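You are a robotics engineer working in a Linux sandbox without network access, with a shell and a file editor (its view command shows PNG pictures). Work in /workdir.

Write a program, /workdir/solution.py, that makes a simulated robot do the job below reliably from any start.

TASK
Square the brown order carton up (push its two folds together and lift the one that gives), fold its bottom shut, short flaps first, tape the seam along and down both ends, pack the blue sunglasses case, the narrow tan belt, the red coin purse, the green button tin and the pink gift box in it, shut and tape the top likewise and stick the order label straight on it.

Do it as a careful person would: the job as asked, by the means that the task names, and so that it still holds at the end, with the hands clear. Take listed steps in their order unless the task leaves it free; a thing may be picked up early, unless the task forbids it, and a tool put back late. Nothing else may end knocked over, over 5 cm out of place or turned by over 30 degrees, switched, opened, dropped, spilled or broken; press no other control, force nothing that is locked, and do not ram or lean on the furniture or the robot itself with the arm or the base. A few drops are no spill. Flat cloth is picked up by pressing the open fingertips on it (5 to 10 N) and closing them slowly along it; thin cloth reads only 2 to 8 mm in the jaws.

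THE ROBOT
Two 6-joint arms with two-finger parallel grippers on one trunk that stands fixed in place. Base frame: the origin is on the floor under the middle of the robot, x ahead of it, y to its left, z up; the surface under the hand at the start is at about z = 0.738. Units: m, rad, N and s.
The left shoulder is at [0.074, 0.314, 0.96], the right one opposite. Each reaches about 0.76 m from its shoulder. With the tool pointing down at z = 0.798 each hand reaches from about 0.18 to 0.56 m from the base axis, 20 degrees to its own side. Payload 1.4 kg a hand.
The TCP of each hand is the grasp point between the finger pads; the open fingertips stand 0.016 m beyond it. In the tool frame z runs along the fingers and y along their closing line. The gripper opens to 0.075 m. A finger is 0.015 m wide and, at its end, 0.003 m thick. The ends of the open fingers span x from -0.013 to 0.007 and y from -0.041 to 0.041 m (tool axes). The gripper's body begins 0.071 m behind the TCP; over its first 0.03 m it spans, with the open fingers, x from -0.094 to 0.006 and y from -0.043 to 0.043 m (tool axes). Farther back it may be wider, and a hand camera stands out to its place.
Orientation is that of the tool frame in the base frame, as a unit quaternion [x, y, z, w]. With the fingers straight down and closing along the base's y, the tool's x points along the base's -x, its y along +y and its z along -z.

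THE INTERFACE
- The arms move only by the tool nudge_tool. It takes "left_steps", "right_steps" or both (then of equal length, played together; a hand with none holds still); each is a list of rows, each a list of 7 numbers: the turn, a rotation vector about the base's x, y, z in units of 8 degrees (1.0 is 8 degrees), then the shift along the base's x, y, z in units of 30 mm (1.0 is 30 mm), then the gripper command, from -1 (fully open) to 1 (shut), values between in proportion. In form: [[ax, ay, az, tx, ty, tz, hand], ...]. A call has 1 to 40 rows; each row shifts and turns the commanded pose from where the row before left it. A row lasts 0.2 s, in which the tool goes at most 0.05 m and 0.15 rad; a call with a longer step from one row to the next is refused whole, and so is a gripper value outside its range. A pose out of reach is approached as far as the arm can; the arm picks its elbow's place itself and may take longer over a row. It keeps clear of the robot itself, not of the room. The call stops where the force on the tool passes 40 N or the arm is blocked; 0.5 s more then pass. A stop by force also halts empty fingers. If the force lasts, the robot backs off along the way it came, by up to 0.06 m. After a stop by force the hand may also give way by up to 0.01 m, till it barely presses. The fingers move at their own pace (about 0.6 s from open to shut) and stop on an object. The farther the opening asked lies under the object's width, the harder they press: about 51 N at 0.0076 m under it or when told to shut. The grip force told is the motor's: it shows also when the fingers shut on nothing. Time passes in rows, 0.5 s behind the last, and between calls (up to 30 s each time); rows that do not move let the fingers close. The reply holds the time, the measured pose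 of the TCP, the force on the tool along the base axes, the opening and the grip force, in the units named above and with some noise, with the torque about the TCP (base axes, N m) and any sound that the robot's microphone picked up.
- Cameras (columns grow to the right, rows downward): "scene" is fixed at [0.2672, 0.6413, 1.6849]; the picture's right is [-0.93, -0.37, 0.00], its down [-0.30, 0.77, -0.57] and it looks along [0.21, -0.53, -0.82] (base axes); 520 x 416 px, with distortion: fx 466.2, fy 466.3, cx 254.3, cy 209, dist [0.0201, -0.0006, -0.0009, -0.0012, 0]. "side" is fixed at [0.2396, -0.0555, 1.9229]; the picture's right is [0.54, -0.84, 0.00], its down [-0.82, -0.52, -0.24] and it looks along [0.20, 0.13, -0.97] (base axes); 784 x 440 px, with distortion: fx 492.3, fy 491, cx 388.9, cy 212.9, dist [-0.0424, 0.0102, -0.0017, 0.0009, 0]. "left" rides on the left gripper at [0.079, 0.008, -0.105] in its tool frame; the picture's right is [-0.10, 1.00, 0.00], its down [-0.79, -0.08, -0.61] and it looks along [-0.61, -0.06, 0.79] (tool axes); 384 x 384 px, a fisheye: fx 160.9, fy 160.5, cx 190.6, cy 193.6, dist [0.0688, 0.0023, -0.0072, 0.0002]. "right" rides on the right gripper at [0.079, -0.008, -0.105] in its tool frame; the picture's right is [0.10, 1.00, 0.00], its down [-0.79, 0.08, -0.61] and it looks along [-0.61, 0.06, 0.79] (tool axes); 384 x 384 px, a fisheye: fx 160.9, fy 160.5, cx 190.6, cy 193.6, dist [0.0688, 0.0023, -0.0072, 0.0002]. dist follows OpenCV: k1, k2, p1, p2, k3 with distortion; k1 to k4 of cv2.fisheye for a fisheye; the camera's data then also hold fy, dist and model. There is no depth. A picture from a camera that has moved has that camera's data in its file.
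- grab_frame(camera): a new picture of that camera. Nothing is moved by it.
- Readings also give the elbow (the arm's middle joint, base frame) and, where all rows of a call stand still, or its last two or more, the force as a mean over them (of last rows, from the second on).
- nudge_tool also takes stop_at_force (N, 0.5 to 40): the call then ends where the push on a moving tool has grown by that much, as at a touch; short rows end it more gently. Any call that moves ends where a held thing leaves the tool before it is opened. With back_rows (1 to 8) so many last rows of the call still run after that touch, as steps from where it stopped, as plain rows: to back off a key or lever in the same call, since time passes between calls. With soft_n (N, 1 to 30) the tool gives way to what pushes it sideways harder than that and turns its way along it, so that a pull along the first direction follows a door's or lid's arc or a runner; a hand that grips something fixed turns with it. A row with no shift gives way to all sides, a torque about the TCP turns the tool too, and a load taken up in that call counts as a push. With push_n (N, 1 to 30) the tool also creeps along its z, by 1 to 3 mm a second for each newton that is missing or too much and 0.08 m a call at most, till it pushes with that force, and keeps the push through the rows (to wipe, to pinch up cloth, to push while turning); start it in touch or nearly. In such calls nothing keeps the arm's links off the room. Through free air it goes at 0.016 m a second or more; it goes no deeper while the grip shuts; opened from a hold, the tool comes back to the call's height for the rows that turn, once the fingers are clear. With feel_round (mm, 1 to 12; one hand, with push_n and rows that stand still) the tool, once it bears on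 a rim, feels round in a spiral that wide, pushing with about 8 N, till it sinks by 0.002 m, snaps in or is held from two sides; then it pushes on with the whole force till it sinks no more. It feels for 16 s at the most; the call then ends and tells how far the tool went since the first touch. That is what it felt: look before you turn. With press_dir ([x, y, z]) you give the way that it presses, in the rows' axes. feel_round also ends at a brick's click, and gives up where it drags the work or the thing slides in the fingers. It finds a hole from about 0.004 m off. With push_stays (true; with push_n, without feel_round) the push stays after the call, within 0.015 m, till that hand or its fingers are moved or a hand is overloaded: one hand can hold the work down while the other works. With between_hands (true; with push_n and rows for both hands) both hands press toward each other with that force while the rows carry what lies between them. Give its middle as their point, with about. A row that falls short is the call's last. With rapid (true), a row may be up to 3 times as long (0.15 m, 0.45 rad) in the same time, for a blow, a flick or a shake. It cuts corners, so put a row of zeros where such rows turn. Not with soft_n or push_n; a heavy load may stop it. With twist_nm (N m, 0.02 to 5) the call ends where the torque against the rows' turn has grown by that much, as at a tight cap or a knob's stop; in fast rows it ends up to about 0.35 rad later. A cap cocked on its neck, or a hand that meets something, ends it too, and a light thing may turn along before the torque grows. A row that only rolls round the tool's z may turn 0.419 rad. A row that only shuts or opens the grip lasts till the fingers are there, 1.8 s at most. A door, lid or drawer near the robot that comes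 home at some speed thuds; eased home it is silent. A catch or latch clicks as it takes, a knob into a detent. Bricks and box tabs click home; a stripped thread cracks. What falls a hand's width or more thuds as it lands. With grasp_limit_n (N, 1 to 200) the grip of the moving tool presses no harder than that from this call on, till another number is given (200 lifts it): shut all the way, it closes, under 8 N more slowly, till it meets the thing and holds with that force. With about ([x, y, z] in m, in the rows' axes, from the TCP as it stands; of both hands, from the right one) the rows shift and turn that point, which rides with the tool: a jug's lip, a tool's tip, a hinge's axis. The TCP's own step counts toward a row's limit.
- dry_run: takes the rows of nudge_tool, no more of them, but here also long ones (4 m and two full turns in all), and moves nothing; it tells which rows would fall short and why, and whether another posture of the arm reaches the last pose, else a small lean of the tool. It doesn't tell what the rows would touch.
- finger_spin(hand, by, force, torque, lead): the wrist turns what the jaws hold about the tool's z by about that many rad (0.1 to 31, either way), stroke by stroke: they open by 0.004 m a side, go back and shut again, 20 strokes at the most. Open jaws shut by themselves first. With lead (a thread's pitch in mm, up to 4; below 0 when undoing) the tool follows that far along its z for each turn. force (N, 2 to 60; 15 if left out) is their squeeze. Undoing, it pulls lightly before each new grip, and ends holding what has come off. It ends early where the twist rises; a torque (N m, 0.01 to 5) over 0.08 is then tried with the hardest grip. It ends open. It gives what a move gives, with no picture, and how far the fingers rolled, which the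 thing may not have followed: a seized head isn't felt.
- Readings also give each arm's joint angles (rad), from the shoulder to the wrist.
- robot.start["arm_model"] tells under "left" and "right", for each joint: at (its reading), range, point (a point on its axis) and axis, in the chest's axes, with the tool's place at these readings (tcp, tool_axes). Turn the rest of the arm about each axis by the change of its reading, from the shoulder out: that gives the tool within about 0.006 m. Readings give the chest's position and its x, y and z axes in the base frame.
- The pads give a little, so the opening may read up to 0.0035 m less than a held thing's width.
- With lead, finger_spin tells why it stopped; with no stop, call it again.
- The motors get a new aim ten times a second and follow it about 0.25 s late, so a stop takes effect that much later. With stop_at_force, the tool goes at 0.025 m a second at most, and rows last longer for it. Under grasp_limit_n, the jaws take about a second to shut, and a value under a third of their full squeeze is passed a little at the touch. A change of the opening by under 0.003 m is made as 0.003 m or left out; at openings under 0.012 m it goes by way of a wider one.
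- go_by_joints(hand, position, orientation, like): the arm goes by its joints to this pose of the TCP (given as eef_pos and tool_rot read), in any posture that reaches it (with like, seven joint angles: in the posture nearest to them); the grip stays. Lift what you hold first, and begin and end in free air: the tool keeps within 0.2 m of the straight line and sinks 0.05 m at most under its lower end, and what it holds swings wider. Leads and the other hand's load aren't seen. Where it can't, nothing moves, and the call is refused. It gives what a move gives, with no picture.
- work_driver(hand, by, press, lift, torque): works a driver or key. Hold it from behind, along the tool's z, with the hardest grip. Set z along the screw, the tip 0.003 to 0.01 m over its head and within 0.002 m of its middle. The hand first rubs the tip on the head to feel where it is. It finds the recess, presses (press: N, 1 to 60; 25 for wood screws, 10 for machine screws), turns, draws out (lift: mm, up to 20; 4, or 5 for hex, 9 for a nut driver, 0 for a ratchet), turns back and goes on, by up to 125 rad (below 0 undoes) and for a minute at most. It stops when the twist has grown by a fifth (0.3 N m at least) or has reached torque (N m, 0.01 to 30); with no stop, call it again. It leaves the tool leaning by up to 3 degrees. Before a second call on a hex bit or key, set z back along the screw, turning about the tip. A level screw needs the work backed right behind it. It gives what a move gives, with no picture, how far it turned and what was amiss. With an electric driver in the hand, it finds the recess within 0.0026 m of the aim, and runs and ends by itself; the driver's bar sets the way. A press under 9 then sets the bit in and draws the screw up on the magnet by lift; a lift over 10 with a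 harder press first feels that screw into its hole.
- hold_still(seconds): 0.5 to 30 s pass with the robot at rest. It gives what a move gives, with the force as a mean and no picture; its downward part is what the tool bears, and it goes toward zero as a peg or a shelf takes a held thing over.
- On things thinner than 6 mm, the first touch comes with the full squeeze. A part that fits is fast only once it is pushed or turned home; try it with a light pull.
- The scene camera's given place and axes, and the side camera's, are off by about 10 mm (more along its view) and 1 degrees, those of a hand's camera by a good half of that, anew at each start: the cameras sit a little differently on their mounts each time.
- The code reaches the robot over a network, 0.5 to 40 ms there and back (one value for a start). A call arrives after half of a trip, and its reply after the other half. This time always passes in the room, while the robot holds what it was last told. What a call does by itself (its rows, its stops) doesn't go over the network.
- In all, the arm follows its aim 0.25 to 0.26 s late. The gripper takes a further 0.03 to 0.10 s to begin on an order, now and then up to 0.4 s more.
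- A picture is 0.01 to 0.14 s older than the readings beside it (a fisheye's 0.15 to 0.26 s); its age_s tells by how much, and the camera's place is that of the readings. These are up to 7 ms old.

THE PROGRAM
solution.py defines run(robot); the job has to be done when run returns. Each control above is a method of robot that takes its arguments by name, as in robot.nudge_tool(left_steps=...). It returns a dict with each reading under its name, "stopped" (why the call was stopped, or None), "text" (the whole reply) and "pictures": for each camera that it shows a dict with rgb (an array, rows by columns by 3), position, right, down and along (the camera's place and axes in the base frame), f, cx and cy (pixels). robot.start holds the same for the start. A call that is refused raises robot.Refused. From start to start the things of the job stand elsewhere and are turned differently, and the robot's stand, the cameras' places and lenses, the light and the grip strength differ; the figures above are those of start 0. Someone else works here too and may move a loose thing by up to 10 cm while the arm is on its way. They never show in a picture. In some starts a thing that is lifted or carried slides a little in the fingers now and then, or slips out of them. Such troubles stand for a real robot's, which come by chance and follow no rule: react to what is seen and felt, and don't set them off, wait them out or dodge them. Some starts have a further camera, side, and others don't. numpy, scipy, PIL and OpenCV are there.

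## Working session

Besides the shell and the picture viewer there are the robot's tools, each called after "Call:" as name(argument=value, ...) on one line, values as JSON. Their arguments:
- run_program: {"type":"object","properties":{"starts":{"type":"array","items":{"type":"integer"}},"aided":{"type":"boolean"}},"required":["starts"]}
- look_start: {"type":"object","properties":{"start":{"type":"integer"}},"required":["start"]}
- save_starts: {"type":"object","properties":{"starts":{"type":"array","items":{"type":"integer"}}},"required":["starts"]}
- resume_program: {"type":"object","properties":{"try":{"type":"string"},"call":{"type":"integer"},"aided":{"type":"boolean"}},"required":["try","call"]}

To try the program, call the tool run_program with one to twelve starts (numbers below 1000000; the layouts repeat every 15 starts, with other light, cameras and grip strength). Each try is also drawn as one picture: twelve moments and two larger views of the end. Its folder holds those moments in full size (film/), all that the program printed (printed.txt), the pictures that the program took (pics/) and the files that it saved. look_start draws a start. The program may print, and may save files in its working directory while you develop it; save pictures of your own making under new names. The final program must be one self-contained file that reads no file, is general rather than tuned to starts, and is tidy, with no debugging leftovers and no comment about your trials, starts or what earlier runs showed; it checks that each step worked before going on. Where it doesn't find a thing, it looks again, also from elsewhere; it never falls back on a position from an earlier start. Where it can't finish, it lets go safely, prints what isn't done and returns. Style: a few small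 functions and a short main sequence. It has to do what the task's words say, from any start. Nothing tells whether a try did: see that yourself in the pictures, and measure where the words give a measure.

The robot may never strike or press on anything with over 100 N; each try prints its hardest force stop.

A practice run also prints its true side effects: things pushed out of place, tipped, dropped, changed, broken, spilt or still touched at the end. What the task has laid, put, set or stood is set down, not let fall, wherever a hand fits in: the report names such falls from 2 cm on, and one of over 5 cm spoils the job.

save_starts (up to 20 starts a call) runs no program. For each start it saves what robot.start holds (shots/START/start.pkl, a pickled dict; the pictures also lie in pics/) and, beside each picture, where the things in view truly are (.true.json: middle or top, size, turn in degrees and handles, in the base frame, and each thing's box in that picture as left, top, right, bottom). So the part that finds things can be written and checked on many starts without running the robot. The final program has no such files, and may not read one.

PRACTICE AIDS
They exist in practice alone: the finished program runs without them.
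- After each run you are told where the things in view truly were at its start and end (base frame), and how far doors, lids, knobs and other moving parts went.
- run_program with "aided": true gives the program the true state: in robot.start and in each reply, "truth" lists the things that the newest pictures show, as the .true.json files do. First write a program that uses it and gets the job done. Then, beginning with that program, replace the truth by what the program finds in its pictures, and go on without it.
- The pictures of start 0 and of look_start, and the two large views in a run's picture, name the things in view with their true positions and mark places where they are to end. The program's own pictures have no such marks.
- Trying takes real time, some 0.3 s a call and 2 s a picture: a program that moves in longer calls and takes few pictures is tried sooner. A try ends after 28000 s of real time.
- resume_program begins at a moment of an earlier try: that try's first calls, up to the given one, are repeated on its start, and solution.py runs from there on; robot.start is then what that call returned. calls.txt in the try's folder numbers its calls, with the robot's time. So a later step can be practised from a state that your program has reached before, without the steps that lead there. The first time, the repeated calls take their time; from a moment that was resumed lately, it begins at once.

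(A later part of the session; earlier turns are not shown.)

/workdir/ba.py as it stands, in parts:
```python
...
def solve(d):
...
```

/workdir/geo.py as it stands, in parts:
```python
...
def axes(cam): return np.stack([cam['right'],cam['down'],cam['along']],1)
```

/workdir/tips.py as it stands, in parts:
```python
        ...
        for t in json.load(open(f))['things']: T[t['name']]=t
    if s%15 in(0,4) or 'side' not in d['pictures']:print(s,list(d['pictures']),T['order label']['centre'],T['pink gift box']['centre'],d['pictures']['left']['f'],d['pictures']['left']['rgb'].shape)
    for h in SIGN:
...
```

```bash
cd /workdir; mkdir -p src old; mv dev.py kin.py geo.py feat.py ba.py fitm.py fitm2.py tips.py old/
cat > src/10_geometry.py <<'E'
"""Sets up the order carton, packs it, tapes it and labels it, with two arms and their cameras.

Poses are 4 x 4 matrices in the base frame. Lengths are in metres; angles that are written out
are in degrees, joint angles in radians.
"""
import itertools

import cv2
import numpy as np
from scipy import ndimage, optimize, sparse
from scipy.spatial.transform import Rotation

LEFT, RIGHT = HANDS = ("left", "right")
SIDE = {LEFT: 1.0, RIGHT: -1.0}
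X, Y, Z = np.eye(3)


class Trouble(Exception):
    """A step has not worked."""


# ---------------------------------------------------------------- poses

def dot(a, b):
    return (a * b).sum(-1)


def norm(v):
    return np.linalg.norm(v, axis=-1)


def unit(v):
    v = np.asarray(v, float)
    return v / (norm(v)[..., None] + 1e-12)


def frame(origin, axes=np.eye(3)):
    pose = np.zeros(np.broadcast_shapes(np.shape(origin)[:-1], np.shape(axes)[:-2]) + (4, 4))
    pose[..., :3, :3], pose[..., :3, 3], pose[..., 3, 3] = axes, origin, 1
    return pose


def shift(x=0.0, y=0.0, z=0.0):
    return frame([x, y, z])


def twist(vector):
    """The pose that is shifted by the first three numbers and turned by the last three."""
    return frame(vector[..., :3], Rotation.from_rotvec(vector[..., 3:]).as_matrix())


def turn(axis, degrees):
    return frame(np.zeros(3), cv2.Rodrigues(unit(axis) * np.radians(degrees))[0])


def pointing(origin, along, across):
    """The pose whose z runs along `along` and whose y lies nearest to `across`."""
    z = unit(along)
    x = unit(np.cross(across, z))
    return frame(origin, np.stack([x, np.cross(z, x), z], -1))


def inverse(pose):
    return np.linalg.inv(pose)


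def place(pose):
    return pose[..., :3, 3]


def heading(pose):
    return np.degrees(np.arctan2(pose[1, 0], pose[0, 0]))


def apply(pose, points):
    return np.asarray(points, float) @ pose[:3, :3].T + pose[:3, 3]


def difference(start, end):
    """The shift and the rotation vector, in base axes, that lead from one pose to another."""
    spin = Rotation.from_matrix(end[..., :3, :3] @ start[..., :3, :3].swapaxes(-1, -2))
    return np.concatenate([place(end) - place(start), spin.as_rotvec()], -1)


def blend(start, end, count):
    """So many even steps from one pose to another."""
    steps = twist(difference(start, end) * np.arange(1, count + 1)[:, None] / count)
    return frame(place(start) + place(steps), steps[:, :3, :3] @ start[:3, :3])


# ---------------------------------------------------------------- the arm

LOW = np.array([-2.583, -1.536, 0.035, -1.536, 0.035, -2.059])
HIGH = np.array([3.019, 2.059, 3.054, 1.536, 3.107, 2.059])
UPPER_ARM, FOREARM, ELBOW_KINK, WRIST, HAND, CRANK = 0.264, 0.2522, 0.2402, 0.0739, 0.1663, 0.044
WIDE = 0.075
FINGERTIP = shift(-0.003, 0, 0.016)


def arm_base(hand):
    return np.array([0.06, 0.3 * SIDE[hand], 0.96])


def arm_plane(bearing):
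    outward = np.stack([np.cos(bearing), np.sin(bearing), 0 * bearing], -1)
    return outward, np.cross(Z, outward)


def mix(angle, first, second):
    return np.cos(angle)[..., None] * first + np.sin(angle)[..., None] * second


def arm_links(hand, joints):
    """The places of shoulder, elbow and both wrist joints, and the tool's pose."""
    q, side = np.moveaxis(np.asarray(joints, float), -1, 0), SIDE[hand]
    outward, normal = arm_plane(-side * q[0])
    pitch = q[1] + q[2] + q[3]
    shoulder = arm_base(hand) + 0.02 * outward
    elbow = shoulder + UPPER_ARM * mix(q[1], Z, outward)
    bend = elbow + FOREARM * mix(q[1] + q[2] - ELBOW_KINK, Z, outward)
    wrist = bend + WRIST * mix(pitch, Z, outward)
    z = mix(side * (q[4] - np.pi / 2), mix(pitch, Z, outward), normal)
    unrolled = mix(pitch, outward, -Z)
    x = mix(-side * q[5], unrolled, np.cross(z, unrolled))
    tool = frame(wrist + HAND * z + CRANK * x, np.stack([x, np.cross(z, x), z], -1))
    return shoulder, elbow, bend, wrist, tool


def tool_pose(hand, joints):
    return arm_links(hand, joints)[-1]


def solve_arm(hand, pose):
    """The joint angles for tool poses, and the room to the nearest limit (below 0: too far)."""
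    side, x, z = SIDE[hand], pose[..., :3, 0], pose[..., :3, 2]
    wrist = place(pose) - HAND * z - CRANK * x - arm_base(hand)
    bearing = np.arctan2(wrist[..., 1], wrist[..., 0])
    outward, normal = arm_plane(bearing)
    pitch = (np.arctan2(dot(z, outward), z[..., 2]) + 0.5) % (2 * np.pi) - 0.5
    far = dot(wrist, outward) - 0.02 - WRIST * np.sin(pitch)
    high = wrist[..., 2] - WRIST * np.cos(pitch)
    stretch = (far ** 2 + high ** 2 - UPPER_ARM ** 2 - FOREARM ** 2) / (2 * UPPER_ARM * FOREARM)
    bend = np.arccos(np.clip(stretch, -1, 1))
    lean = np.arctan2(far, high) - np.arctan2(FOREARM * np.sin(bend),
                                              UPPER_ARM + FOREARM * np.cos(bend))
    unrolled = mix(pitch, outward, -Z)
    roll = np.arctan2(dot(x, np.cross(z, unrolled)), dot(x, unrolled))
    swing = np.arcsin(np.clip(dot(z, normal), -1, 1))
    joints = np.stack([-side * bearing, lean, bend + ELBOW_KINK, pitch - lean - bend - ELBOW_KINK,
                       np.pi / 2 + side * swing, -side * roll], -1)
    room = np.minimum(joints - LOW, HIGH - joints).min(-1)
    return joints, np.minimum(room, 2 * (0.98 - stretch))


E
cat > src/20_camera.py <<'E'
# ---------------------------------------------------------------- the hand cameras

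TIP_CORNERS = np.array([[0.007, -0.0387, 0.014], [0.007, 0.0387, 0.014]])
JOINT_PLAY = np.radians([0.3, 0.3, 0.3, 0.35, 0.4, 0.5])
HAND_OUTLINE = np.array([[0.014, 0.008, 0.02], [0.005, 0.04, -0.05], [-0.03, 0.05, -0.075],
                         [-0.015, 0.01, -0.1], [-0.015, 0.0, -0.2]])


class View:
    """A picture of a hand's fisheye camera, with the best known pose of that camera."""

    def __init__(self, hand, picture, joints, gap):
        self.hand, self.joints, self.gap, self.rgb = hand, joints, gap, picture["rgb"]
        self.focal = np.array([picture["f"], picture["fy"]])
        self.centre = np.array([picture["cx"], picture["cy"]])
        self.angles = np.linspace(0, 1.6, 400)
        self.radii = self.angles * np.polyval([*picture["dist"][::-1], 1], self.angles ** 2)
        self.pose = pointing(picture["position"], picture["along"], picture["down"])
        self.mount = inverse(tool_pose(hand, joints)) @ self.pose

    @property
    def tool(self):
        return self.pose @ inverse(self.mount)

    def pixels(self, points):
        local = apply(inverse(self.pose), points)
        angle = np.arctan2(norm(local[..., :2]), local[..., 2])
        radius = np.interp(angle, self.angles, self.radii)
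        return unit(local[..., :2]) * radius[..., None] * self.focal + self.centre

    def bearings(self, pixels):
        """The unit rays through pixels, in the camera's axes."""
        flat = (pixels - self.centre) / self.focal
        angle = np.interp(norm(flat), self.radii, self.angles)[..., None]
        return np.concatenate([unit(flat) * np.sin(angle), np.cos(angle)], -1)

    def clear_mask(self):
        """The pixels that show the room, not the hand or the rim of the lens."""
        mask = np.zeros(self.rgb.shape[:2], np.uint8)
        half = len(mask) // 2
        cv2.circle(mask, (half, half), half - 7, 1, -1)
        edge = HAND_OUTLINE + np.outer([self.gap, self.gap, WIDE, WIDE, WIDE], Y) / 2
        outline = self.pixels(apply(self.tool, np.vstack([edge, edge[::-1] * [1, -1, 1]])))
        return cv2.fillPoly(mask, [outline.round().astype(np.int32)], 0)

    def find_features(self):
        grey = cv2.cvtColor(self.rgb, cv2.COLOR_RGB2GRAY)
        finder = cv2.SIFT_create(1200, contrastThreshold=0.015)
        spots, looks = finder.detectAndCompute(grey, self.clear_mask())
        if len(spots) < 2:
            self.rays, self.looks = np.tile(Z, (2, 1)), np.zeros((2, 128), np.float32)
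            return
        self.rays = self.bearings(np.array([spot.pt for spot in spots]) - 0.25)
        self.looks = np.sqrt(looks / looks.sum(1, keepdims=True))


def match_features(views, pairs):
    """For every feature that a pair of views shares: both view numbers and both rays."""
    found = []
    for i, j in pairs:
        if norm(place(views[i].pose) - place(views[j].pose)) < 0.04:
            continue
        alike = views[i].looks @ views[j].looks.T
        best = alike.argmax(1)
        second, first = np.partition(alike, -2, axis=1)[:, -2:].T
        good = (1 - first < 0.6 * (1 - second)) & (alike.argmax(0)[best] == np.arange(len(best)))
        found.append((np.full(good.sum(), i), np.full(good.sum(), j),
                      views[i].rays[good], views[j].rays[best[good]]))
    return [np.concatenate(column) for column in zip(*found)]


def ray_misses(poses, matches):
    """By what angle each matched pair of rays fails to meet, and its slopes over both poses."""
    i, j, ray_i, ray_j = matches
    a, b = dot(poses[i, :3, :3], ray_i[:, None]), dot(poses[j, :3, :3], ray_j[:, None])
    base = place(poses)[j] - place(poses)[i]
    off_a, off_b = (base - ray * dot(ray, base)[:, None] for ray in (a, b))
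    scale = np.hypot(norm(off_a), norm(off_b))[:, None]
    miss = dot(base, np.cross(a, b) / scale)
    moved = np.cross(a, b) - miss[:, None] * (off_a + off_b) / scale
    slopes = np.hstack([-moved, np.cross(a, np.cross(b, base)),
                        moved, np.cross(b, np.cross(base, a))]) / scale
    columns = np.hstack([6 * k[:, None] + np.arange(6) for k in (i, j)])
    return miss, sparse.csr_matrix((slopes.ravel(), columns.ravel(), 12 * np.arange(len(i) + 1)),
                                   shape=(len(i), 6 * len(poses)))


def adjust(poses_of, spread, matches, coarsest):
    """The likeliest values (of the given spread) whose camera poses make matched rays meet."""
    values, nudges = np.zeros(len(spread)), 1e-5 * np.eye(len(spread))
    for tolerance in [*np.geomspace(coarsest, 0.002, 10), *[0.002] * 6]:
        poses = poses_of(values)
        miss, slopes = ray_misses(poses, matches)
        weight = 1 / (1 + (miss / tolerance) ** 2) / (2 * tolerance)
        slopes = sparse.diags(weight) @ slopes
        chain = np.array([difference(poses, poses_of(values + d)).ravel() for d in nudges]) / 1e-5
        values -= np.linalg.solve(chain @ (slopes.T @ slopes) @ chain.T + np.diag(spread ** -2),
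                                  chain @ (slopes.T @ (miss * weight)) + values / spread ** 2)
    return values, int((abs(miss) < 0.004).sum())


def find_mount(views):
    """Where the camera sits on the hand, from the open fingertips that all its pictures share."""
    view, zoom = views[0], 4
    grey = np.percentile([cv2.cvtColor(v.rgb, cv2.COLOR_RGB2GRAY) for v in views], 60, axis=0)
    grey = cv2.resize(grey, None, fx=zoom, fy=zoom, interpolation=cv2.INTER_CUBIC)
    tips = []
    for u, v in (view.pixels(apply(view.tool, TIP_CORNERS)) * zoom).astype(int) - 110:
        patch = grey[v:v + 260, u:u + 220]
        dark = patch < (np.percentile(patch, 2) + np.percentile(patch, 60)) / 2
        blobs, _ = ndimage.label(dark)
        rows, columns = np.nonzero(blobs == blobs[-1, patch[-1].argmin()])
        tips.append([u + columns[rows < rows.min() + 6].mean(), v + rows.min() - 0.5])
    rays = view.bearings((np.array(tips) + 0.5) / zoom - 0.5) @ view.mount[:3, :3].T
    rays /= np.hypot(rays[:, 0], rays[:, 2])[:, None]
    seen = rays * np.ptp(TIP_CORNERS[:, 1]) / np.ptp(rays[:, 1])
    return frame((TIP_CORNERS - seen).mean(0), view.mount[:3, :3])


def calibrate(views):
    """Puts the views in their true poses; returns each arm's joint offsets and camera mount."""
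    own = {hand: [v for v in views if v.hand == hand] for hand in HANDS}
    views = own[LEFT] + own[RIGHT]
    seat = {hand: find_mount(own[hand]) for hand in HANDS}
    pivot = frame(TIP_CORNERS.mean(0))

    def unpack(values):
        for hand, rows in zip(HANDS, values.reshape(2, -1, 6)):
            mount = pivot @ twist(rows[1]) @ inverse(pivot) @ seat[hand]
            joints = np.array([v.joints for v in own[hand]]) + rows[0] + rows[2:]
            yield rows[0], mount, tool_pose(hand, joints) @ mount

    spread = np.tile(np.r_[[0.03] * 6, [0.0005] * 3, [0.008] * 3,
                           np.tile(JOINT_PLAY, len(own[LEFT]))], 2)
    matches = match_features(views, itertools.combinations(range(len(views)), 2))
    values, support = adjust(lambda v: np.vstack([poses for _, _, poses in unpack(v)]),
                             spread, matches, 0.06)
    if support < 500:
        raise Trouble("the cameras see too little to find their true places")
    offsets, mounts = {}, {}
    for hand, (offsets[hand], mounts[hand], poses) in zip(HANDS, unpack(values)):
        for view, view.pose in zip(own[hand], poses):
            view.mount = mounts[hand]
    return offsets, mounts


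def locate(view, offsets, references):
    """Puts a view in its true pose, by the features that it shares with known views."""
    known = np.array([v.pose for v in references])

    def poses_of(play):
        joints = view.joints + offsets + play
        return np.vstack([known, [tool_pose(view.hand, joints) @ view.mount]])

    view.pose = poses_of(0)[-1]
    count = len(references)
    matches = match_features([*references, view], [(count, j) for j in range(count)])
    play, view.support = adjust(poses_of, 2 * JOINT_PLAY, matches, 0.02)
    play *= view.support > 40
    view.pose = poses_of(play)[-1]
    return play


E
cat > src/30_rig.py <<'E'
# ---------------------------------------------------------------- moving the robot

class Rig:
    """Both arms, moved by true tool poses rather than by what the motors read."""

    def __init__(self, robot):
        self.robot, self.reading = robot, robot.start
        self.sent = {hand: self.motor_pose(hand) for hand in HANDS}
        self.pose = dict(self.sent)
        self.opening = dict.fromkeys(HANDS, WIDE)
        self.offsets = {hand: np.zeros(6) for hand in HANDS}
        self.slack = {hand: np.zeros(6) for hand in HANDS}
        self.mounts, self.references = {}, []

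    def joints(self, hand):
        return np.delete(self.reading[hand + "_joint angles"], 2)

    def motor_pose(self, hand):
        return frame(self.reading[hand + "_eef_pos"], tool_pose(hand, self.joints(hand))[:3, :3])

    def felt_pose(self, hand):
        joints = solve_arm(hand, self.motor_pose(hand))[0]
        return tool_pose(hand, joints + self.offsets[hand] + self.slack[hand])

    def force(self, hand):
        return np.array(self.reading[hand + "_wrist_force"])

    def gap(self, hand):
        return self.reading[hand + "_finger_gap"]

    def rows(self, hand, poses):
        joints = solve_arm(hand, poses)[0] - self.offsets[hand] - self.slack[hand]
        sent = tool_pose(hand, np.clip(joints, LOW + 0.01, HIGH - 0.01))
        steps = difference(np.vstack([[self.sent[hand]], sent[:-1]]), sent)
        grip = np.full(len(sent), 1 - 2 * self.opening[hand] / WIDE)
        rows = np.column_stack([np.degrees(steps[:, 3:]) / 8, steps[:, :3] / 0.03, grip])
        return rows.tolist(), sent[-1]

    def play(self, paths, **options):
        """Goes through one pose a row. Returns why the robot stopped early, if it did."""
        for first in range(0, max(map(len, paths.values())), 40):
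            part = {hand: np.array(path[first:first + 40]) for hand, path in paths.items()}
            rows = {hand: self.rows(hand, part[hand]) for hand in part}
            steps = {hand + "_steps": rows[hand][0] for hand in part}
            self.reading = self.robot.nudge_tool(**steps, **options)
            for hand in part:
                self.sent[hand], self.pose[hand] = rows[hand][1], part[hand][-1]
                if "now the measured" in self.reading["text"]:
                    self.sent[hand], self.pose[hand] = self.motor_pose(hand), self.felt_pose(hand)
            if self.reading["stopped"]:
                return self.reading["stopped"]
        return None

    def move(self, ways, speed=0.15, spin=0.6, **options):
        """Moves the hands in step and in straight lines, each through its pose or poses."""
        ways = {hand: np.vstack([[self.pose[hand]], np.reshape(way, (-1, 4, 4))])
                for hand, way in ways.items()}
        legs = np.array([difference(way[:-1], way[1:]) for way in ways.values()])
        seconds = np.maximum(norm(legs[..., :3]) / speed, norm(legs[..., 3:]) / spin).max(0)
        counts = np.maximum(1, np.ceil(seconds / 0.2 - 0.05)).astype(int)
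        return self.play({hand: np.vstack([blend(*leg) for leg in zip(way, way[1:], counts)])
                          for hand, way in ways.items()}, **options)

    def swing(self, goals):
        """Moves the hands through free air, all joints turning evenly."""
        ends = {hand: solve_arm(hand, np.array([self.pose[hand], goal]))[0]
                for hand, goal in goals.items()}
        for hand in goals:
            self.slack[hand] = np.zeros(6)
        for count in itertools.count(3):
            paths = {hand: tool_pose(hand, np.linspace(*ends[hand], count)) for hand in ends}
            steps = np.array([difference(path[:-1], path[1:]) for path in paths.values()])
            if norm(steps[..., :3]).max() < 0.033 and norm(steps[..., 3:]).max() < 0.115:
                return self.play({hand: path[1:] for hand, path in paths.items()})

    def grip(self, openings, **options):
        self.opening.update(openings)
        self.play({hand: [self.pose[hand]] * 2 for hand in openings}, **options)

    def look(self, hand):
        """Takes a picture; once the cameras are calibrated, its pose is the true one."""
        picture = self.robot.grab_frame(camera=hand)["pictures"][hand]
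        view = View(hand, picture, self.joints(hand), self.gap(hand))
        view.find_features()
        if self.references:
            view.mount = self.mounts[hand]
            locate(view, self.offsets[hand], self.references)
        return view

    def true_up(self, hand):
        """Looks where a hand in free air truly is, so that its next moves allow for it."""
        view = self.look(hand)
        true, sent = solve_arm(hand, np.array([view.tool, self.sent[hand]]))[0]
        self.slack[hand] = true - sent - self.offsets[hand]
        return view


SURVEY = [((0.28, 0.52, 0.98), (0.7, 0.1, -1), 0), ((0.43, 0.50, 0.93), (0.9, 0.3, -1), 70),
          ((0.42, 0.38, 0.91), (0.5, -1.0, -1), 20), ((0.30, 0.30, 1.05), (1.0, -1.2, -0.8), -70),
          ((0.44, 0.28, 0.92), (1.0, 0.0, -1), -80), ((0.40, 0.17, 0.90), (0.4, -0.5, -1), -20),
          ((0.42, 0.15, 1.02), (1.0, -0.5, -0.6), 40), ((0.36, 0.25, 0.98), (0.9, 0.5, -1), 20)]


def survey(rig):
    """Looks over the table from many postures and calibrates arms and cameras on the pictures."""
    views = []
    for spot, along, roll in SURVEY:
        mirror = {hand: np.array([1, SIDE[hand], 1]) for hand in HANDS}
        rig.swing({hand: pointing(spot * mirror[hand], along * mirror[hand], Y)
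                   @ turn(Z, roll * SIDE[hand]) for hand in HANDS})
        views += [rig.look(hand) for hand in HANDS]
    rig.offsets, rig.mounts = calibrate(views)
    rig.references = views
    rig.pose = {hand: rig.felt_pose(hand) for hand in HANDS}


E
cat > dev.py <<'E'
"""dev helpers: loads src/*.py into this namespace, wraps the robot to log truth and to checkpoint."""
import glob as _g, pickle, os, time, sys, copy
for _f in sorted(_g.glob('/workdir/src/[0-9]*.py')): exec(compile(open(_f).read(),_f,'exec'))
np.set_printoptions(precision=3,suppress=True,linewidth=200)
A=np.array;rad=np.radians;deg=np.degrees
class Spy:
    """stands in for robot: counts calls, keeps truth, prints unusual reply lines"""
    def __init__(s,robot,n=0):
        s.r=robot;s.start=robot.start;s.Refused=robot.Refused;s.n=n;s.T={};s.now={};s.took(robot.start,False)
    def took(s,r,show=True):
        if 'truth' in r:
            s.now={t['name'].replace('brown order carton ',''):t for t in r['truth']};s.T.update(s.now)
        extra=[l for l in r['text'].split('\n') if not l.startswith(('time','left_','right_','chest','stops so','taken')) and 'joints allow' not in l]
        if extra and show:print('  #',s.n,extra)
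    def __getattr__(s,k):
        if k.startswith('__') or k=='r': raise AttributeError(k)
        def f(**kw):
            s.n+=1;r=getattr(s.r,k)(**kw);s.took(r);return r
        return f
    def __getstate__(s): return dict(n=s.n,T=s.T)
VIEWS=[]
_look=Rig.look
def _look2(s,hand):
    v=_look(s,hand);v.truth=dict(s.robot.now);v.n=s.robot.n;v.sent=s.sent[hand];v.meant=s.pose[hand]
    os.makedirs('v',exist_ok=True);pickle.dump(v,open('v/%04d.pkl'%v.n,'wb'));cv2.imwrite('v/%04d.png'%v.n,v.rgb[...,::-1]);return v
Rig.look=_look2
def snap(rig,*cams):
    os.makedirs('v',exist_ok=True)
    for c in cams: cv2.imwrite('v/%04d.png'%(rig.robot.n+1),rig.robot.grab_frame(camera=c)['pictures'][c]['rgb'][...,::-1])
def ang(rig): return ' '.join(''.join(w[0] for w in k.split())+'=%d'%t['now'] for k,t in sorted(rig.robot.now.items()) if 'now' in t and abs(t['now'])>0.9 and k!='back wall')
def st(rig,tag,hands=HANDS):
    c=rig.robot.now.get('brown order carton',{})
    print(rig.robot.n,tag,*[f"{h[0].upper()} e{((place(rig.motor_pose(h))-place(rig.sent[h]))*1000).round().astype(int)} F{rig.force(h).round().astype(int)}" for h in hands],'|',ang(rig),c.get('centre',''),c.get('yaw',''),c.get('tilt',''),flush=True)
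def save(rig,*more):
    pickle.dump((rig,*more),open('ck%d.pkl'%rig.robot.n,'wb'));print('CK',rig.robot.n)
def load(run,n,robot=None):
    x=pickle.load(open(_g.glob(f'/workdir/runs/{run}*/ck{n}.pkl')[0],'rb'))
    if robot:
        T=x[0].robot.T;x[0].robot=Spy(robot,n);x[0].robot.T={**T,**x[0].robot.T}
    return x if len(x)>1 else x[0]
def view(run,n): return pickle.load(open(_g.glob(f'/workdir/runs/{run}*/v/{n:04d}.pkl')[0],'rb'))
def tip(T): return T@inverse(FINGERTIP)
def dmm(a,b): d=difference(a,b);return '%s %s'%((d[:3]*1000).round(1),deg(d[3:]).round(2))
_play=Rig.play
def _play2(s,paths,**o):
    for h,P in paths.items():
        q,m=solve_arm(h,A(P))
        if m.min()<0.02: print('!! reach',h,m.argmin(),len(P),m.min().round(2),q[m.argmin()])
    return _play(s,paths,**o)
Rig.play=_play2
E
python3 - <<'E'
from dev import *
for spot,along,roll in SURVEY:
    print(*solve_arm(LEFT,pointing(spot,along,Y)@turn(Z,roll)))
E
cat > solution.py <<'E'
import sys; sys.path.insert(0,'/workdir')
from dev import *
def run(robot):
    rig=Rig(Spy(robot));t=time.process_time();survey(rig);print(time.process_time()-t)
    for h in HANDS: print(deg(rig.offsets[h]),place(rig.mounts[h])*1000)
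    rig.grip({LEFT:0,RIGHT:0});save(rig)
    c=rig.robot.T['brown order carton'];zt=c['foot_top_z'][0];print(zt)
    C=frame(c['centre'][:2]+[zt])@turn(Z,c['yaw']+90)@shift(0,.12,0)
    P=lambda a,z,t:tip(C@shift(0,-a,z)@turn(X,t)@turn(Y,-20)@pointing([0,0,0],-Z,Y))
    rig.swing({LEFT:P(-.02,.08,-20),RIGHT:P(.425,.08,15)})
    rig.move({LEFT:P(-.02,.02,-20),RIGHT:P(.425,.02,15)})
    for k in range(2):
      for h in HANDS:
        t=time.process_time();v=rig.true_up(h);print(h,v.support,dmm(rig.pose[h],v.tool),time.process_time()-t)
      rig.move({LEFT:P(-.02,.012,-20),RIGHT:P(.425,.012,15)})
    for z in(.006,.003,0,-.003,-.006):
        rig.move({LEFT:P(-.02,z,-20),RIGHT:P(.425,z,15)});st(rig,z)
    for h in HANDS:
        v=rig.look(h);print(h,v.support,place(inverse(C)@v.tool@FINGERTIP)*1000)
E
```

```text
[-0.908 -0.166  2.03   0.806  1.159 -0.782] 0.7301017266304999
[-0.417  0.038  2.251  0.096  1.505 -1.528] 0.5307416260023756
[-0.49   0.482  1.618  1.071  0.73  -1.032] 0.46479169444873736
[-0.683 -0.17   2.086  1.203  0.473  0.177] 0.33267830665545595
[-0.087 -0.079  2.421  0.016  1.509  1.335] 0.6328290711823432
[0.142 0.178 2.055 0.472 1.193 0.491] 0.9986627233832004
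[ 0.437 -0.276  2.269  0.07   1.547 -0.479] 0.7846142880961704
[ 0.488 -0.173  2.127  0.677  2.216  0.102] 0.8594677121890613
```

Call:
run_program(starts=[4], aided=true)

```text
start 4: the program ran to its end; ended at 37 s after 40 calls; force stops 0; side effects: none; picture: runs/008_start4/film.png
truly, at the start (base frame, m): brown order carton middle [0.511, 0.155, 0.741], turned -95.0 degrees; blue sunglasses case middle [0.521, 0.509, 0.76], turned -55.0 degrees; brown order carton inside top [0.467, 0.159, 0.828], turned -95.0 degrees; narrow tan belt middle [0.565, 0.595, 0.757], turned -58.0 degrees; red coin purse middle [0.47, 0.43, 0.755], turned -53.0 degrees; green button tin middle [0.617, 0.51, 0.755], turned -38.0 degrees; pink gift box middle [0.419, 0.51, 0.758], turned -64.0 degrees; order label middle [0.549, -0.458, 0.814], turned -74.0 degrees; brown order carton back bottom flap middle [0.403, -0.006, 0.751], turned to 0.0 degrees (shut 90.0, open 0.0); brown order carton right bottom flap middle [0.404, -0.041, 0.744], turned to -0.0 degrees (shut 90.0, open 0.0); brown order carton front bottom flap middle [0.418, 0.163, 0.741], turned to 0.0 degrees (shut 90.0, open 0.0); brown order carton back wall middle [0.497, -0.014, 0.751], turned to 178.0 degrees (shut 90.0, open 0.0); brown order carton left bottom flap middle [0.425, 0.198, 0.748], turned to 0.0 degrees (shut 90.0, open 0.0); brown order carton left wall middle [0.514, 0.19, 0.748], turned to 2.0 degrees (shut 90.0, open 0.0); brown order carton back top flap middle [0.59, -0.022, 0.751], turned to 0.0 degrees (shut 90.0, open 0.0); cream picking tray middle [0.519, 0.508, 0.745], turned -58.0 degrees
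truly, at the end (base frame, m): brown order carton middle [0.511, 0.155, 0.741], turned -95.0 degrees; blue sunglasses case middle [0.521, 0.509, 0.76], turned -55.0 degrees; brown order carton inside top [0.467, 0.159, 0.828], turned -95.0 degrees; narrow tan belt middle [0.565, 0.595, 0.757], turned -58.0 degrees; red coin purse middle [0.47, 0.43, 0.755], turned -53.0 degrees; green button tin middle [0.617, 0.51, 0.755], turned -38.0 degrees; pink gift box middle [0.419, 0.51, 0.758], turned -64.0 degrees; order label middle [0.549, -0.458, 0.814], turned -74.0 degrees; brown order carton right wall middle [0.494, -0.049, 0.744], turned to 2.0 degrees (shut 90.0, open 0.0); brown order carton left wall middle [0.514, 0.19, 0.748], turned to 2.0 degrees (shut 90.0, open 0.0); red tape gun middle [0.488, -0.281, 0.768], turned 3.0 degrees; brown order carton right bottom flap middle [0.404, -0.041, 0.744], turned to -0.0 degrees (shut 90.0, open 0.0); brown order carton left bottom flap middle [0.425, 0.198, 0.748], turned to 0.0 degrees (shut 90.0, open 0.0); brown order carton back wall middle [0.497, -0.014, 0.751], turned to 178.0 degrees (shut 90.0, open 0.0); brown order carton left top flap middle [0.604, 0.183, 0.748], turned to 0.0 degrees (shut 90.0, open 0.0); brown order carton back bottom flap middle [0.403, -0.006, 0.751], turned to 0.0 degrees (shut 90.0, open 0.0)
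truly, parts that move: brown order carton back bottom flap turns from 90 (shut) to 0 (open) degrees: 0 at the start, 0 to 0 on the way, 0 at the end; brown order carton right bottom flap turns from 90 (shut) to 0 (open) degrees: -0 at the start, -0 to -0 on the way, -0 at the end; brown order carton front bottom flap turns from 90 (shut) to 0 (open) degrees: 0 at the start, 0 to 0 on the way, 0 at the end; brown order carton back wall turns from 90 (shut) to 0 (open) degrees: 178 at the start, 178 to 178 on the way, 178 at the end; brown order carton left bottom flap turns from 90 (shut) to 0 (open) degrees: 0 at the start, 0 to 0 on the way, 0 at the end; brown order carton left wall turns from 90 (shut) to 0 (open) degrees: 2 at the start, 2 to 2 on the way, 2 at the end; brown order carton back top flap turns from 90 (shut) to 0 (open) degrees: 0 at the start, 0 to 0 on the way, 0 at the end; brown order carton left top flap turns from 90 (shut) to 0 (open) degrees: 0 at the start, 0 to 0 on the way, 0 at the end
1.4516041800000001
[ 0.475  0.424 -0.226  0.644  1.507  1.352] [  79.058    8.079 -106.907]
[ 0.726  0.156  0.171 -0.487  1.448 -2.506] [ 71.79   -3.476 -88.94 ]
CK 25
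0.739
left 53 [0.7 1.5 0.5] [0.14 0.12 0.45] 0.07087489999999996
right 59 [ 0.5 -0.3  1.8] [-0.3  -0.21 -0.07] 0.06427163000000014
left 38 [-0.2  0.3 -0.6] [ 0.25 -0.12  0.09] 0.06670741000000002
right 62 [ 0.7 -1.2  0.1] [ 0.06  0.06 -0.01] 0.06631004000000007
34 0.006 L e[0 2 0] F[0 0 0] R e[ 0 -1  2] F[-1  0  1] | lw=2 rw=2 [0.511, 0.155, 0.741] -95.0 0
35 0.003 L e[-1  1  0] F[0 0 0] R e[ 0 -1  1] F[0 0 1] | lw=2 rw=2 [0.511, 0.155, 0.741] -95.0 0
36 0 L e[-1  1  1] F[-1  1  3] R e[ 0 -1  3] F[-3 -2  6] | lw=2 rw=2 [0.511, 0.155, 0.741] -95.0 0
37 -0.003 L e[0 1 4] F[-4  1  6] R e[ 0 -1  5] F[-4 -3 11] | lw=2 rw=2 [0.511, 0.155, 0.741] -95.0 0
38 -0.006 L e[0 1 6] F[-4  4 11] R e[ 0 -1  7] F[-6 -4 17] | lw=2 rw=2 [0.511, 0.155, 0.741] -95.0 0
left 29 [-1.464 18.351 -0.408]
right 47 [   0.031 -424.807    1.233]
```

```bash
cd /workdir; cat > solution.py <<'E'
import sys; sys.path.insert(0,'/workdir')
from dev import *
def run(robot):
    rig=load('008',25,robot)
    c=rig.robot.T['brown order carton'];zt=c['foot_top_z'][0]
    C=frame(c['centre'][:2]+[zt])@turn(Z,c['yaw']+90)@shift(0,.12,0)
    P=lambda a,z,t:tip(C@shift(0,-a,z)@turn(X,t)@turn(Y,-20)@pointing([0,0,0],-Z,Y))
    rig.swing({LEFT:P(-.02,.08,-15),RIGHT:P(.425,.08,15)})
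    rig.move({LEFT:P(-.012,.004,-15),RIGHT:P(.425,.005,15)})
    rig.move({LEFT:P(-.004,.004,-15),RIGHT:P(.415,.005,15)})
    for d in (0.41,.404,.398):
        rig.move({LEFT:P(-.004,0,-15),RIGHT:P(d,.005,15)});st(rig,d)
    arc=lambda th,r,al:P(0.24+r*np.cos(rad(th)),r*np.sin(rad(th)),al)
    Lf=lambda t:P(-.002,0.001,-t)
    for th,r,al in ((10,.158,15),(20,.158,20),(30,.158,30),(40,.158,50),(50,.15,60),(55,.135,60),(70,.135,55),(90,.135,50)):
        rig.move({LEFT:Lf(15+th/4),RIGHT:arc(th,r,al)},.06);st(rig,th)
    snap(rig,'scene','right')
    for top in (90,105,120):
        rig.move({LEFT:Lf(top-54),RIGHT:arc(90,.135,45)})
        rig.move({RIGHT:arc(top,.135,40)});st(rig,top)
        rig.move({RIGHT:[arc(t,.135,45) for t in np.linspace(top,top-55,6)]});st(rig,'back')
    snap(rig,'scene','left','right');save(rig)
E
```

```text
(no output)
```

Call:
resume_program(try="008_start4", call=25, aided=true)

```text
start 4: the program ran to its end; ended at 55 s after 28 calls; force stops 0; side effects: ord carton left bottom is still touched; ord carton right bottom is still touched; ord tray is still touched; picture: runs/009_start4/film.png
truly, at the start (base frame, m): brown order carton middle [0.511, 0.155, 0.741], turned -95.0 degrees; blue sunglasses case middle [0.521, 0.509, 0.76], turned -55.0 degrees; brown order carton inside top [0.467, 0.159, 0.828], turned -95.0 degrees; narrow tan belt middle [0.565, 0.595, 0.757], turned -58.0 degrees; red coin purse middle [0.47, 0.43, 0.755], turned -53.0 degrees; green button tin middle [0.617, 0.51, 0.755], turned -38.0 degrees; pink gift box middle [0.419, 0.51, 0.758], turned -64.0 degrees; order label middle [0.549, -0.458, 0.814], turned -74.0 degrees; brown order carton back bottom flap middle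 [0.403, -0.006, 0.751], turned to 0.0 degrees (shut 90.0, open 0.0); brown order carton right bottom flap middle [0.404, -0.041, 0.744], turned to -0.0 degrees (shut 90.0, open 0.0); brown order carton front bottom flap middle [0.418, 0.163, 0.741], turned to 0.0 degrees (shut 90.0, open 0.0); brown order carton back wall middle [0.497, -0.014, 0.751], turned to 178.0 degrees (shut 90.0, open 0.0); brown order carton left bottom flap middle [0.425, 0.198, 0.748], turned to 0.0 degrees (shut 90.0, open 0.0); brown order carton left wall middle [0.514, 0.19, 0.748], turned to 2.0 degrees (shut 90.0, open 0.0); brown order carton back top flap middle [0.59, -0.022, 0.751], turned to 0.0 degrees (shut 90.0, open 0.0); cream picking tray middle [0.519, 0.508, 0.745], turned -58.0 degrees
truly, at the end (base frame, m): brown order carton middle [0.561, 0.158, 0.767], turned -98.0 degrees; blue sunglasses case middle [0.521, 0.509, 0.76], turned -55.0 degrees; brown order carton inside top [0.519, 0.183, 0.852], turned -98.0 degrees; narrow tan belt middle [0.564, 0.595, 0.757], turned -58.0 degrees; red coin purse middle [0.47, 0.43, 0.755], turned -53.0 degrees; green button tin middle [0.617, 0.51, 0.755], turned -38.0 degrees; pink gift box middle [0.419, 0.51, 0.758], turned -64.0 degrees; order label middle [0.549, -0.458, 0.814], turned -74.0 degrees; brown order carton right bottom flap middle [0.447, 0.003, 0.862], turned to 1.3 degrees (shut 90.0, open 0.0); brown order carton right wall middle [0.536, -0.011, 0.862], turned to 39.3 degrees (shut 90.0, open 0.0); brown order carton left bottom flap middle [0.482, 0.237, 0.811], turned to 0.2 degrees (shut 90.0, open 0.0); brown order carton left wall middle [0.57, 0.224, 0.811], turned to 39.3 degrees (shut 90.0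, open 0.0); brown order carton back bottom flap middle [0.453, 0.069, 0.905], turned to -0.3 degrees (shut 90.0, open 0.0); brown order carton back wall middle [0.545, 0.055, 0.905], turned to 140.7 degrees (shut 90.0, open 0.0); brown order carton front bottom flap middle [0.468, 0.171, 0.768], turned to 0.3 degrees (shut 90.0, open 0.0); brown order carton left top flap middle [0.659, 0.21, 0.811], turned to 0.0 degrees (shut 90.0, open 0.0)
truly, parts that move: brown order carton back bottom flap turns from 90 (shut) to 0 (open) degrees: 0 at the start, -0.3 to 0.1 on the way, -0.3 at the end; brown order carton right bottom flap turns from 90 (shut) to 0 (open) degrees: -0 at the start, -0.1 to 2.6 on the way, 1.3 at the end; brown order carton front bottom flap turns from 90 (shut) to 0 (open) degrees: 0 at the start, 0 to 0.4 on the way, 0.3 at the end; brown order carton back wall turns from 90 (shut) to 0 (open) degrees: 178 at the start, 103 to 178 on the way, 140.7 at the end; brown order carton left bottom flap turns from 90 (shut) to 0 (open) degrees: 0 at the start, 0 to 0.2 on the way, 0.2 at the end; brown order carton left wall turns from 90 (shut) to 0 (open) degrees: 2 at the start, 2 to 77 on the way, 39.3 at the end; brown order carton back top flap turns from 90 (shut) to 0 (open) degrees: 0 at the start, 0 to 0 on the way, 0 at the end; brown order carton left top flap turns from 90 (shut) to 0 (open) degrees: 0 at the start, 0 to 0 on the way, 0 at the end
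29 0.41 L e[-1  1  1] F[-3  0  5] R e[ 1 -1  1] F[-2 -1  1] | lw=2 [0.511, 0.155, 0.741] -95.0 0
30 0.404 L e[-1  1  1] F[-2 -1  4] R e[ 1 -3  0] F[-1 -1  0] | lw=2 [0.512, 0.158, 0.741] -95.0 0
31 0.398 L e[-1  1  1] F[-3  1  3] R e[ 0 -8 -1] F[-3 -5  1] | lw=2 [0.512, 0.159, 0.742] -95.0 0
32 10 L e[0 4 0] F[-2  1  3] R e[-2 -8 -4] F[ 0 -2 -1] | lw=2 [0.511, 0.16, 0.747] -96.0 2
33 20 L e[0 5 0] F[-2  2  4] R e[ -2 -11  -6] F[ 3 -2 -2] | lw=2 [0.512, 0.162, 0.754] -95.0 6
34 30 L e[0 6 1] F[-2  2  3] R e[ -3 -17 -11] F[ 0 -5 -1] | lw=2 [0.512, 0.164, 0.76] -96.0 8
35 40 L e[ 2 11  0] F[-3  6  7] R e[  7 -22 -16] F[  0 -13   2] | lw=2 [0.518, 0.171, 0.766] -94.0 11
36 50 L e[ 4 16  0] F[-2  8  9] R e[ 3 -4 -4] F[ 0 -2  0] | lw=2 [0.52, 0.181, 0.781] -94.0 19
37 55 L e[4 9 1] F[0 1 2] R e[-2 -1 -1] F[-1 -2  0] | lw=2 [0.519, 0.175, 0.788] -95.0 23
38 70 L e[ 4 10  0] F[-4  5  6] R e[ 0 -3  2] F[-3 -5  1] | lw=33 [0.519, 0.17, 0.773] -95.0 15
39 90 L e[4 8 1] F[-2  4  5] R e[ 0 -1  0] F[-3 -3  0] | lw=31 [0.518, 0.175, 0.794] -96.0 26
43 90 L e[4 7 1] F[0 5 4] R e[ 0 -1  1] F[-3 -2  0] | lw=31 rw=31 [0.519, 0.176, 0.8] -95.0 29
44 back L e[4 6 1] F[0 4 3] R e[ 0 -1 -1] F[-1 -1  0] | lw=26 rw=26 [0.518, 0.163, 0.756] -95.0 7
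46 105 L e[4 6 1] F[-1  3  3] R e[ 0 -6 -3] F[-3 -3  0] | lw=47 rw=47 [0.536, 0.172, 0.799] -96.0 28
47 back L e[2 3 1] F[-2  1  1] R e[ 0 -2 -3] F[1 1 0] | lw=36 rw=36 [0.535, 0.157, 0.76] -95.0 9
49 120 L e[ 3  1 16] F[ 0  2 12] R e[-1 -1  1] F[-3 -4  0] | lw=43 rbf=2 rw=43 [0.568, 0.175, 0.816] -95.0 39
50 back L e[ 3  1 16] F[ 2  4 12] R e[-2 -2 -3] F[ 3  0 -1] | lw=39 rbf=1 rw=39 [0.561, 0.158, 0.767] -98.0 13
CK 53
```

```bash
cd /workdir; cat >> dev.py <<'E'
def ortho(v,F,xr,yr,res=0.0005,grid=0.02):
    """picture of the plane z=0 of frame F; x to the right, y up"""
    x,y=np.meshgrid(np.arange(*xr,res),np.arange(yr[1],yr[0],-res))
    p=v.pixels(apply(F,np.stack([x,y,0*x],-1))).astype(np.float32)
    im=cv2.remap(v.rgb,p[...,0],p[...,1],cv2.INTER_CUBIC)
    if grid:
        for gx in np.arange(-1,1,grid):
            for gy in np.arange(-1,1,grid):
                cv2.circle(im,(int(round((gx-xr[0])/res)),int(round((yr[1]-gy)/res))),1 if min(abs(gx),abs(gy))>1e-6 else 2,(0,0,255),-1)
    return im
def show(ims,cols=2):
    rows=[np.hstack(ims[i:i+cols]) for i in range(0,len(ims),cols)];W=max(r.shape[1] for r in rows)
    cv2.imwrite('/workdir/tmp/a.png',np.vstack([np.pad(r,((0,0),(0,W-r.shape[1]),(0,0))) for r in rows])[...,::-1])
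E
cat > solution.py <<'E'
import sys; sys.path.insert(0,'/workdir')
from dev import *
def run(robot):
    rig=load('008',25,robot)
    G=frame([0.488,-0.281,0.768])@turn(Z,3)
    def cam(p,at,up):
        best=None
        for r in range(0,360,15):
            T=G@pointing(p,A(at)-p,Y)@turn(Z,r)@turn(Y,15)@inverse(frame(place(rig.mounts[RIGHT])))
            m=solve_arm(RIGHT,T)[1]
            if m>0.05 and place(T@FINGERTIP)[2]>0.825 and (best is None or m>best[0]):best=(m,T)
        return best
    for p,at in(((0,0,.19),(0.01,0,0)),((.135,-.03,.17),(.14,-.03,0)),((.06,.07,.1),(.135,-.03,0)),((.10,-.12,.12),(.135,-.03,0)),((-.08,0,.17),(-.06,0,0)),((.04,-.04,.1),(.135,-.03,0.02))):
        b=cam(A(p),at,Y)
        if b: rig.swing({RIGHT:b[1]});v=rig.look(RIGHT);print(v.n,v.support)
    print(rig.robot.T.get('red tape gun'),rig.robot.T.get('label feeder'))
E
```

```text
(no output)
```

Call:
resume_program(try="008_start4", call=25, aided=true)

```text
start 4: the program ran to its end; ended at 39 s after 6 calls; force stops 0; side effects: none; picture: runs/010_start4/film.png
truly, at the start (base frame, m): brown order carton middle [0.511, 0.155, 0.741], turned -95.0 degrees; blue sunglasses case middle [0.521, 0.509, 0.76], turned -55.0 degrees; brown order carton inside top [0.467, 0.159, 0.828], turned -95.0 degrees; narrow tan belt middle [0.565, 0.595, 0.757], turned -58.0 degrees; red coin purse middle [0.47, 0.43, 0.755], turned -53.0 degrees; green button tin middle [0.617, 0.51, 0.755], turned -38.0 degrees; pink gift box middle [0.419, 0.51, 0.758], turned -64.0 degrees; order label middle [0.549, -0.458, 0.814], turned -74.0 degrees; brown order carton back bottom flap middle [0.403, -0.006, 0.751], turned to 0.0 degrees (shut 90.0, open 0.0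); brown order carton right bottom flap middle [0.404, -0.041, 0.744], turned to -0.0 degrees (shut 90.0, open 0.0); brown order carton front bottom flap middle [0.418, 0.163, 0.741], turned to 0.0 degrees (shut 90.0, open 0.0); brown order carton back wall middle [0.497, -0.014, 0.751], turned to 178.0 degrees (shut 90.0, open 0.0); brown order carton left bottom flap middle [0.425, 0.198, 0.748], turned to 0.0 degrees (shut 90.0, open 0.0); brown order carton left wall middle [0.514, 0.19, 0.748], turned to 2.0 degrees (shut 90.0, open 0.0); brown order carton back top flap middle [0.59, -0.022, 0.751], turned to 0.0 degrees (shut 90.0, open 0.0); cream picking tray middle [0.519, 0.508, 0.745], turned -58.0 degrees
truly, at the end (base frame, m): blue sunglasses case middle [0.521, 0.509, 0.76], turned -55.0 degrees; brown order carton inside top [0.467, 0.159, 0.828], turned -95.0 degrees; narrow tan belt middle [0.565, 0.595, 0.757], turned -58.0 degrees; red coin purse middle [0.47, 0.43, 0.755], turned -53.0 degrees; green button tin middle [0.617, 0.51, 0.755], turned -38.0 degrees; pink gift box middle [0.419, 0.51, 0.758], turned -64.0 degrees; order label middle [0.549, -0.458, 0.814], turned -74.0 degrees; red tape gun middle [0.488, -0.281, 0.768], turned 3.0 degrees; label feeder middle [0.574, -0.451, 0.777], turned -74.0 degrees; brown order carton left bottom flap middle [0.425, 0.198, 0.748], turned to 0.0 degrees (shut 90.0, open 0.0); brown order carton front bottom flap middle [0.418, 0.163, 0.741], turned to 0.0 degrees (shut 90.0, open 0.0); brown order carton right top flap middle [0.584, -0.057, 0.744], turned to -0.0 degrees (shut 90.0, open 0.0); brown order carton left wall middle [0.514, 0.19, 0.748], turned to 2.0 degrees (shut 90.0, open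 0.0); brown order carton back top flap middle [0.59, -0.022, 0.751], turned to 0.0 degrees (shut 90.0, open 0.0); brown order carton back wall middle [0.497, -0.014, 0.751], turned to 178.0 degrees (shut 90.0, open 0.0); brown order carton left top flap middle [0.604, 0.183, 0.748], turned to 0.0 degrees (shut 90.0, open 0.0)
truly, parts that move: brown order carton back bottom flap turns from 90 (shut) to 0 (open) degrees: 0 at the start, 0 to 0 on the way, 0 at the end; brown order carton right bottom flap turns from 90 (shut) to 0 (open) degrees: -0 at the start, -0 to -0 on the way, -0 at the end; brown order carton front bottom flap turns from 90 (shut) to 0 (open) degrees: 0 at the start, 0 to 0 on the way, 0 at the end; brown order carton back wall turns from 90 (shut) to 0 (open) degrees: 178 at the start, 178 to 178 on the way, 178 at the end; brown order carton left bottom flap turns from 90 (shut) to 0 (open) degrees: 0 at the start, 0 to 0 on the way, 0 at the end; brown order carton left wall turns from 90 (shut) to 0 (open) degrees: 2 at the start, 2 to 2 on the way, 2 at the end; brown order carton back top flap turns from 90 (shut) to 0 (open) degrees: 0 at the start, 0 to 0 on the way, 0 at the end; brown order carton right wall turns from 90 (shut) to 0 (open) degrees: 2 at the start, 2 to 2 on the way, 2 at the end
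27 7
29 174
31 186
{'name': 'red tape gun', 'centre': [0.488, -0.281, 0.768], 'size': [0.307, 0.125, 0.058], 'yaw': 3.0, 'tilt': 0, 'foot_top_z': [0.739, 0.797], 'handles': [[0.395, -0.303, 0.768]]} {'name': 'label feeder', 'centre': [0.574, -0.451, 0.777], 'size': [0.12, 0.118, 0.075], 'yaw': -74.0, 'tilt': 0, 'foot_top_z': [0.739, 0.814]}
```

```bash
cd /workdir; python3 - <<'E'
from dev import *
rig=load('008',25);G=frame([0.488,-0.281,0.768])@turn(Z,3)
V=[view('010',n) for n in(27,29,31)]
for v in V+rig.references[1::2]: print(place(inverse(G)@v.pose))
ims=[ortho(v,G@shift(z=z),(-.17,.18),(-.08,.08),.0004) for v,z in((V[1],.024),(V[2],.024),(V[0],-.027),(V[2],-.025))]
show(ims+[np.hstack([cv2.resize(v.rgb,(580,580)) for v in V])],2)
E
```

```text
[-0.     0.     0.191]
[0.058 0.071 0.101]
[ 0.038 -0.038  0.1  ]
[-0.328 -0.222  0.244]
[-0.152 -0.257  0.226]
[-0.153 -0.176  0.153]
[-0.294 -0.018  0.319]
[-0.122  0.079  0.197]
[-0.178  0.099  0.183]
[-0.144  0.056  0.239]
[-0.235  0.046  0.24 ]
```

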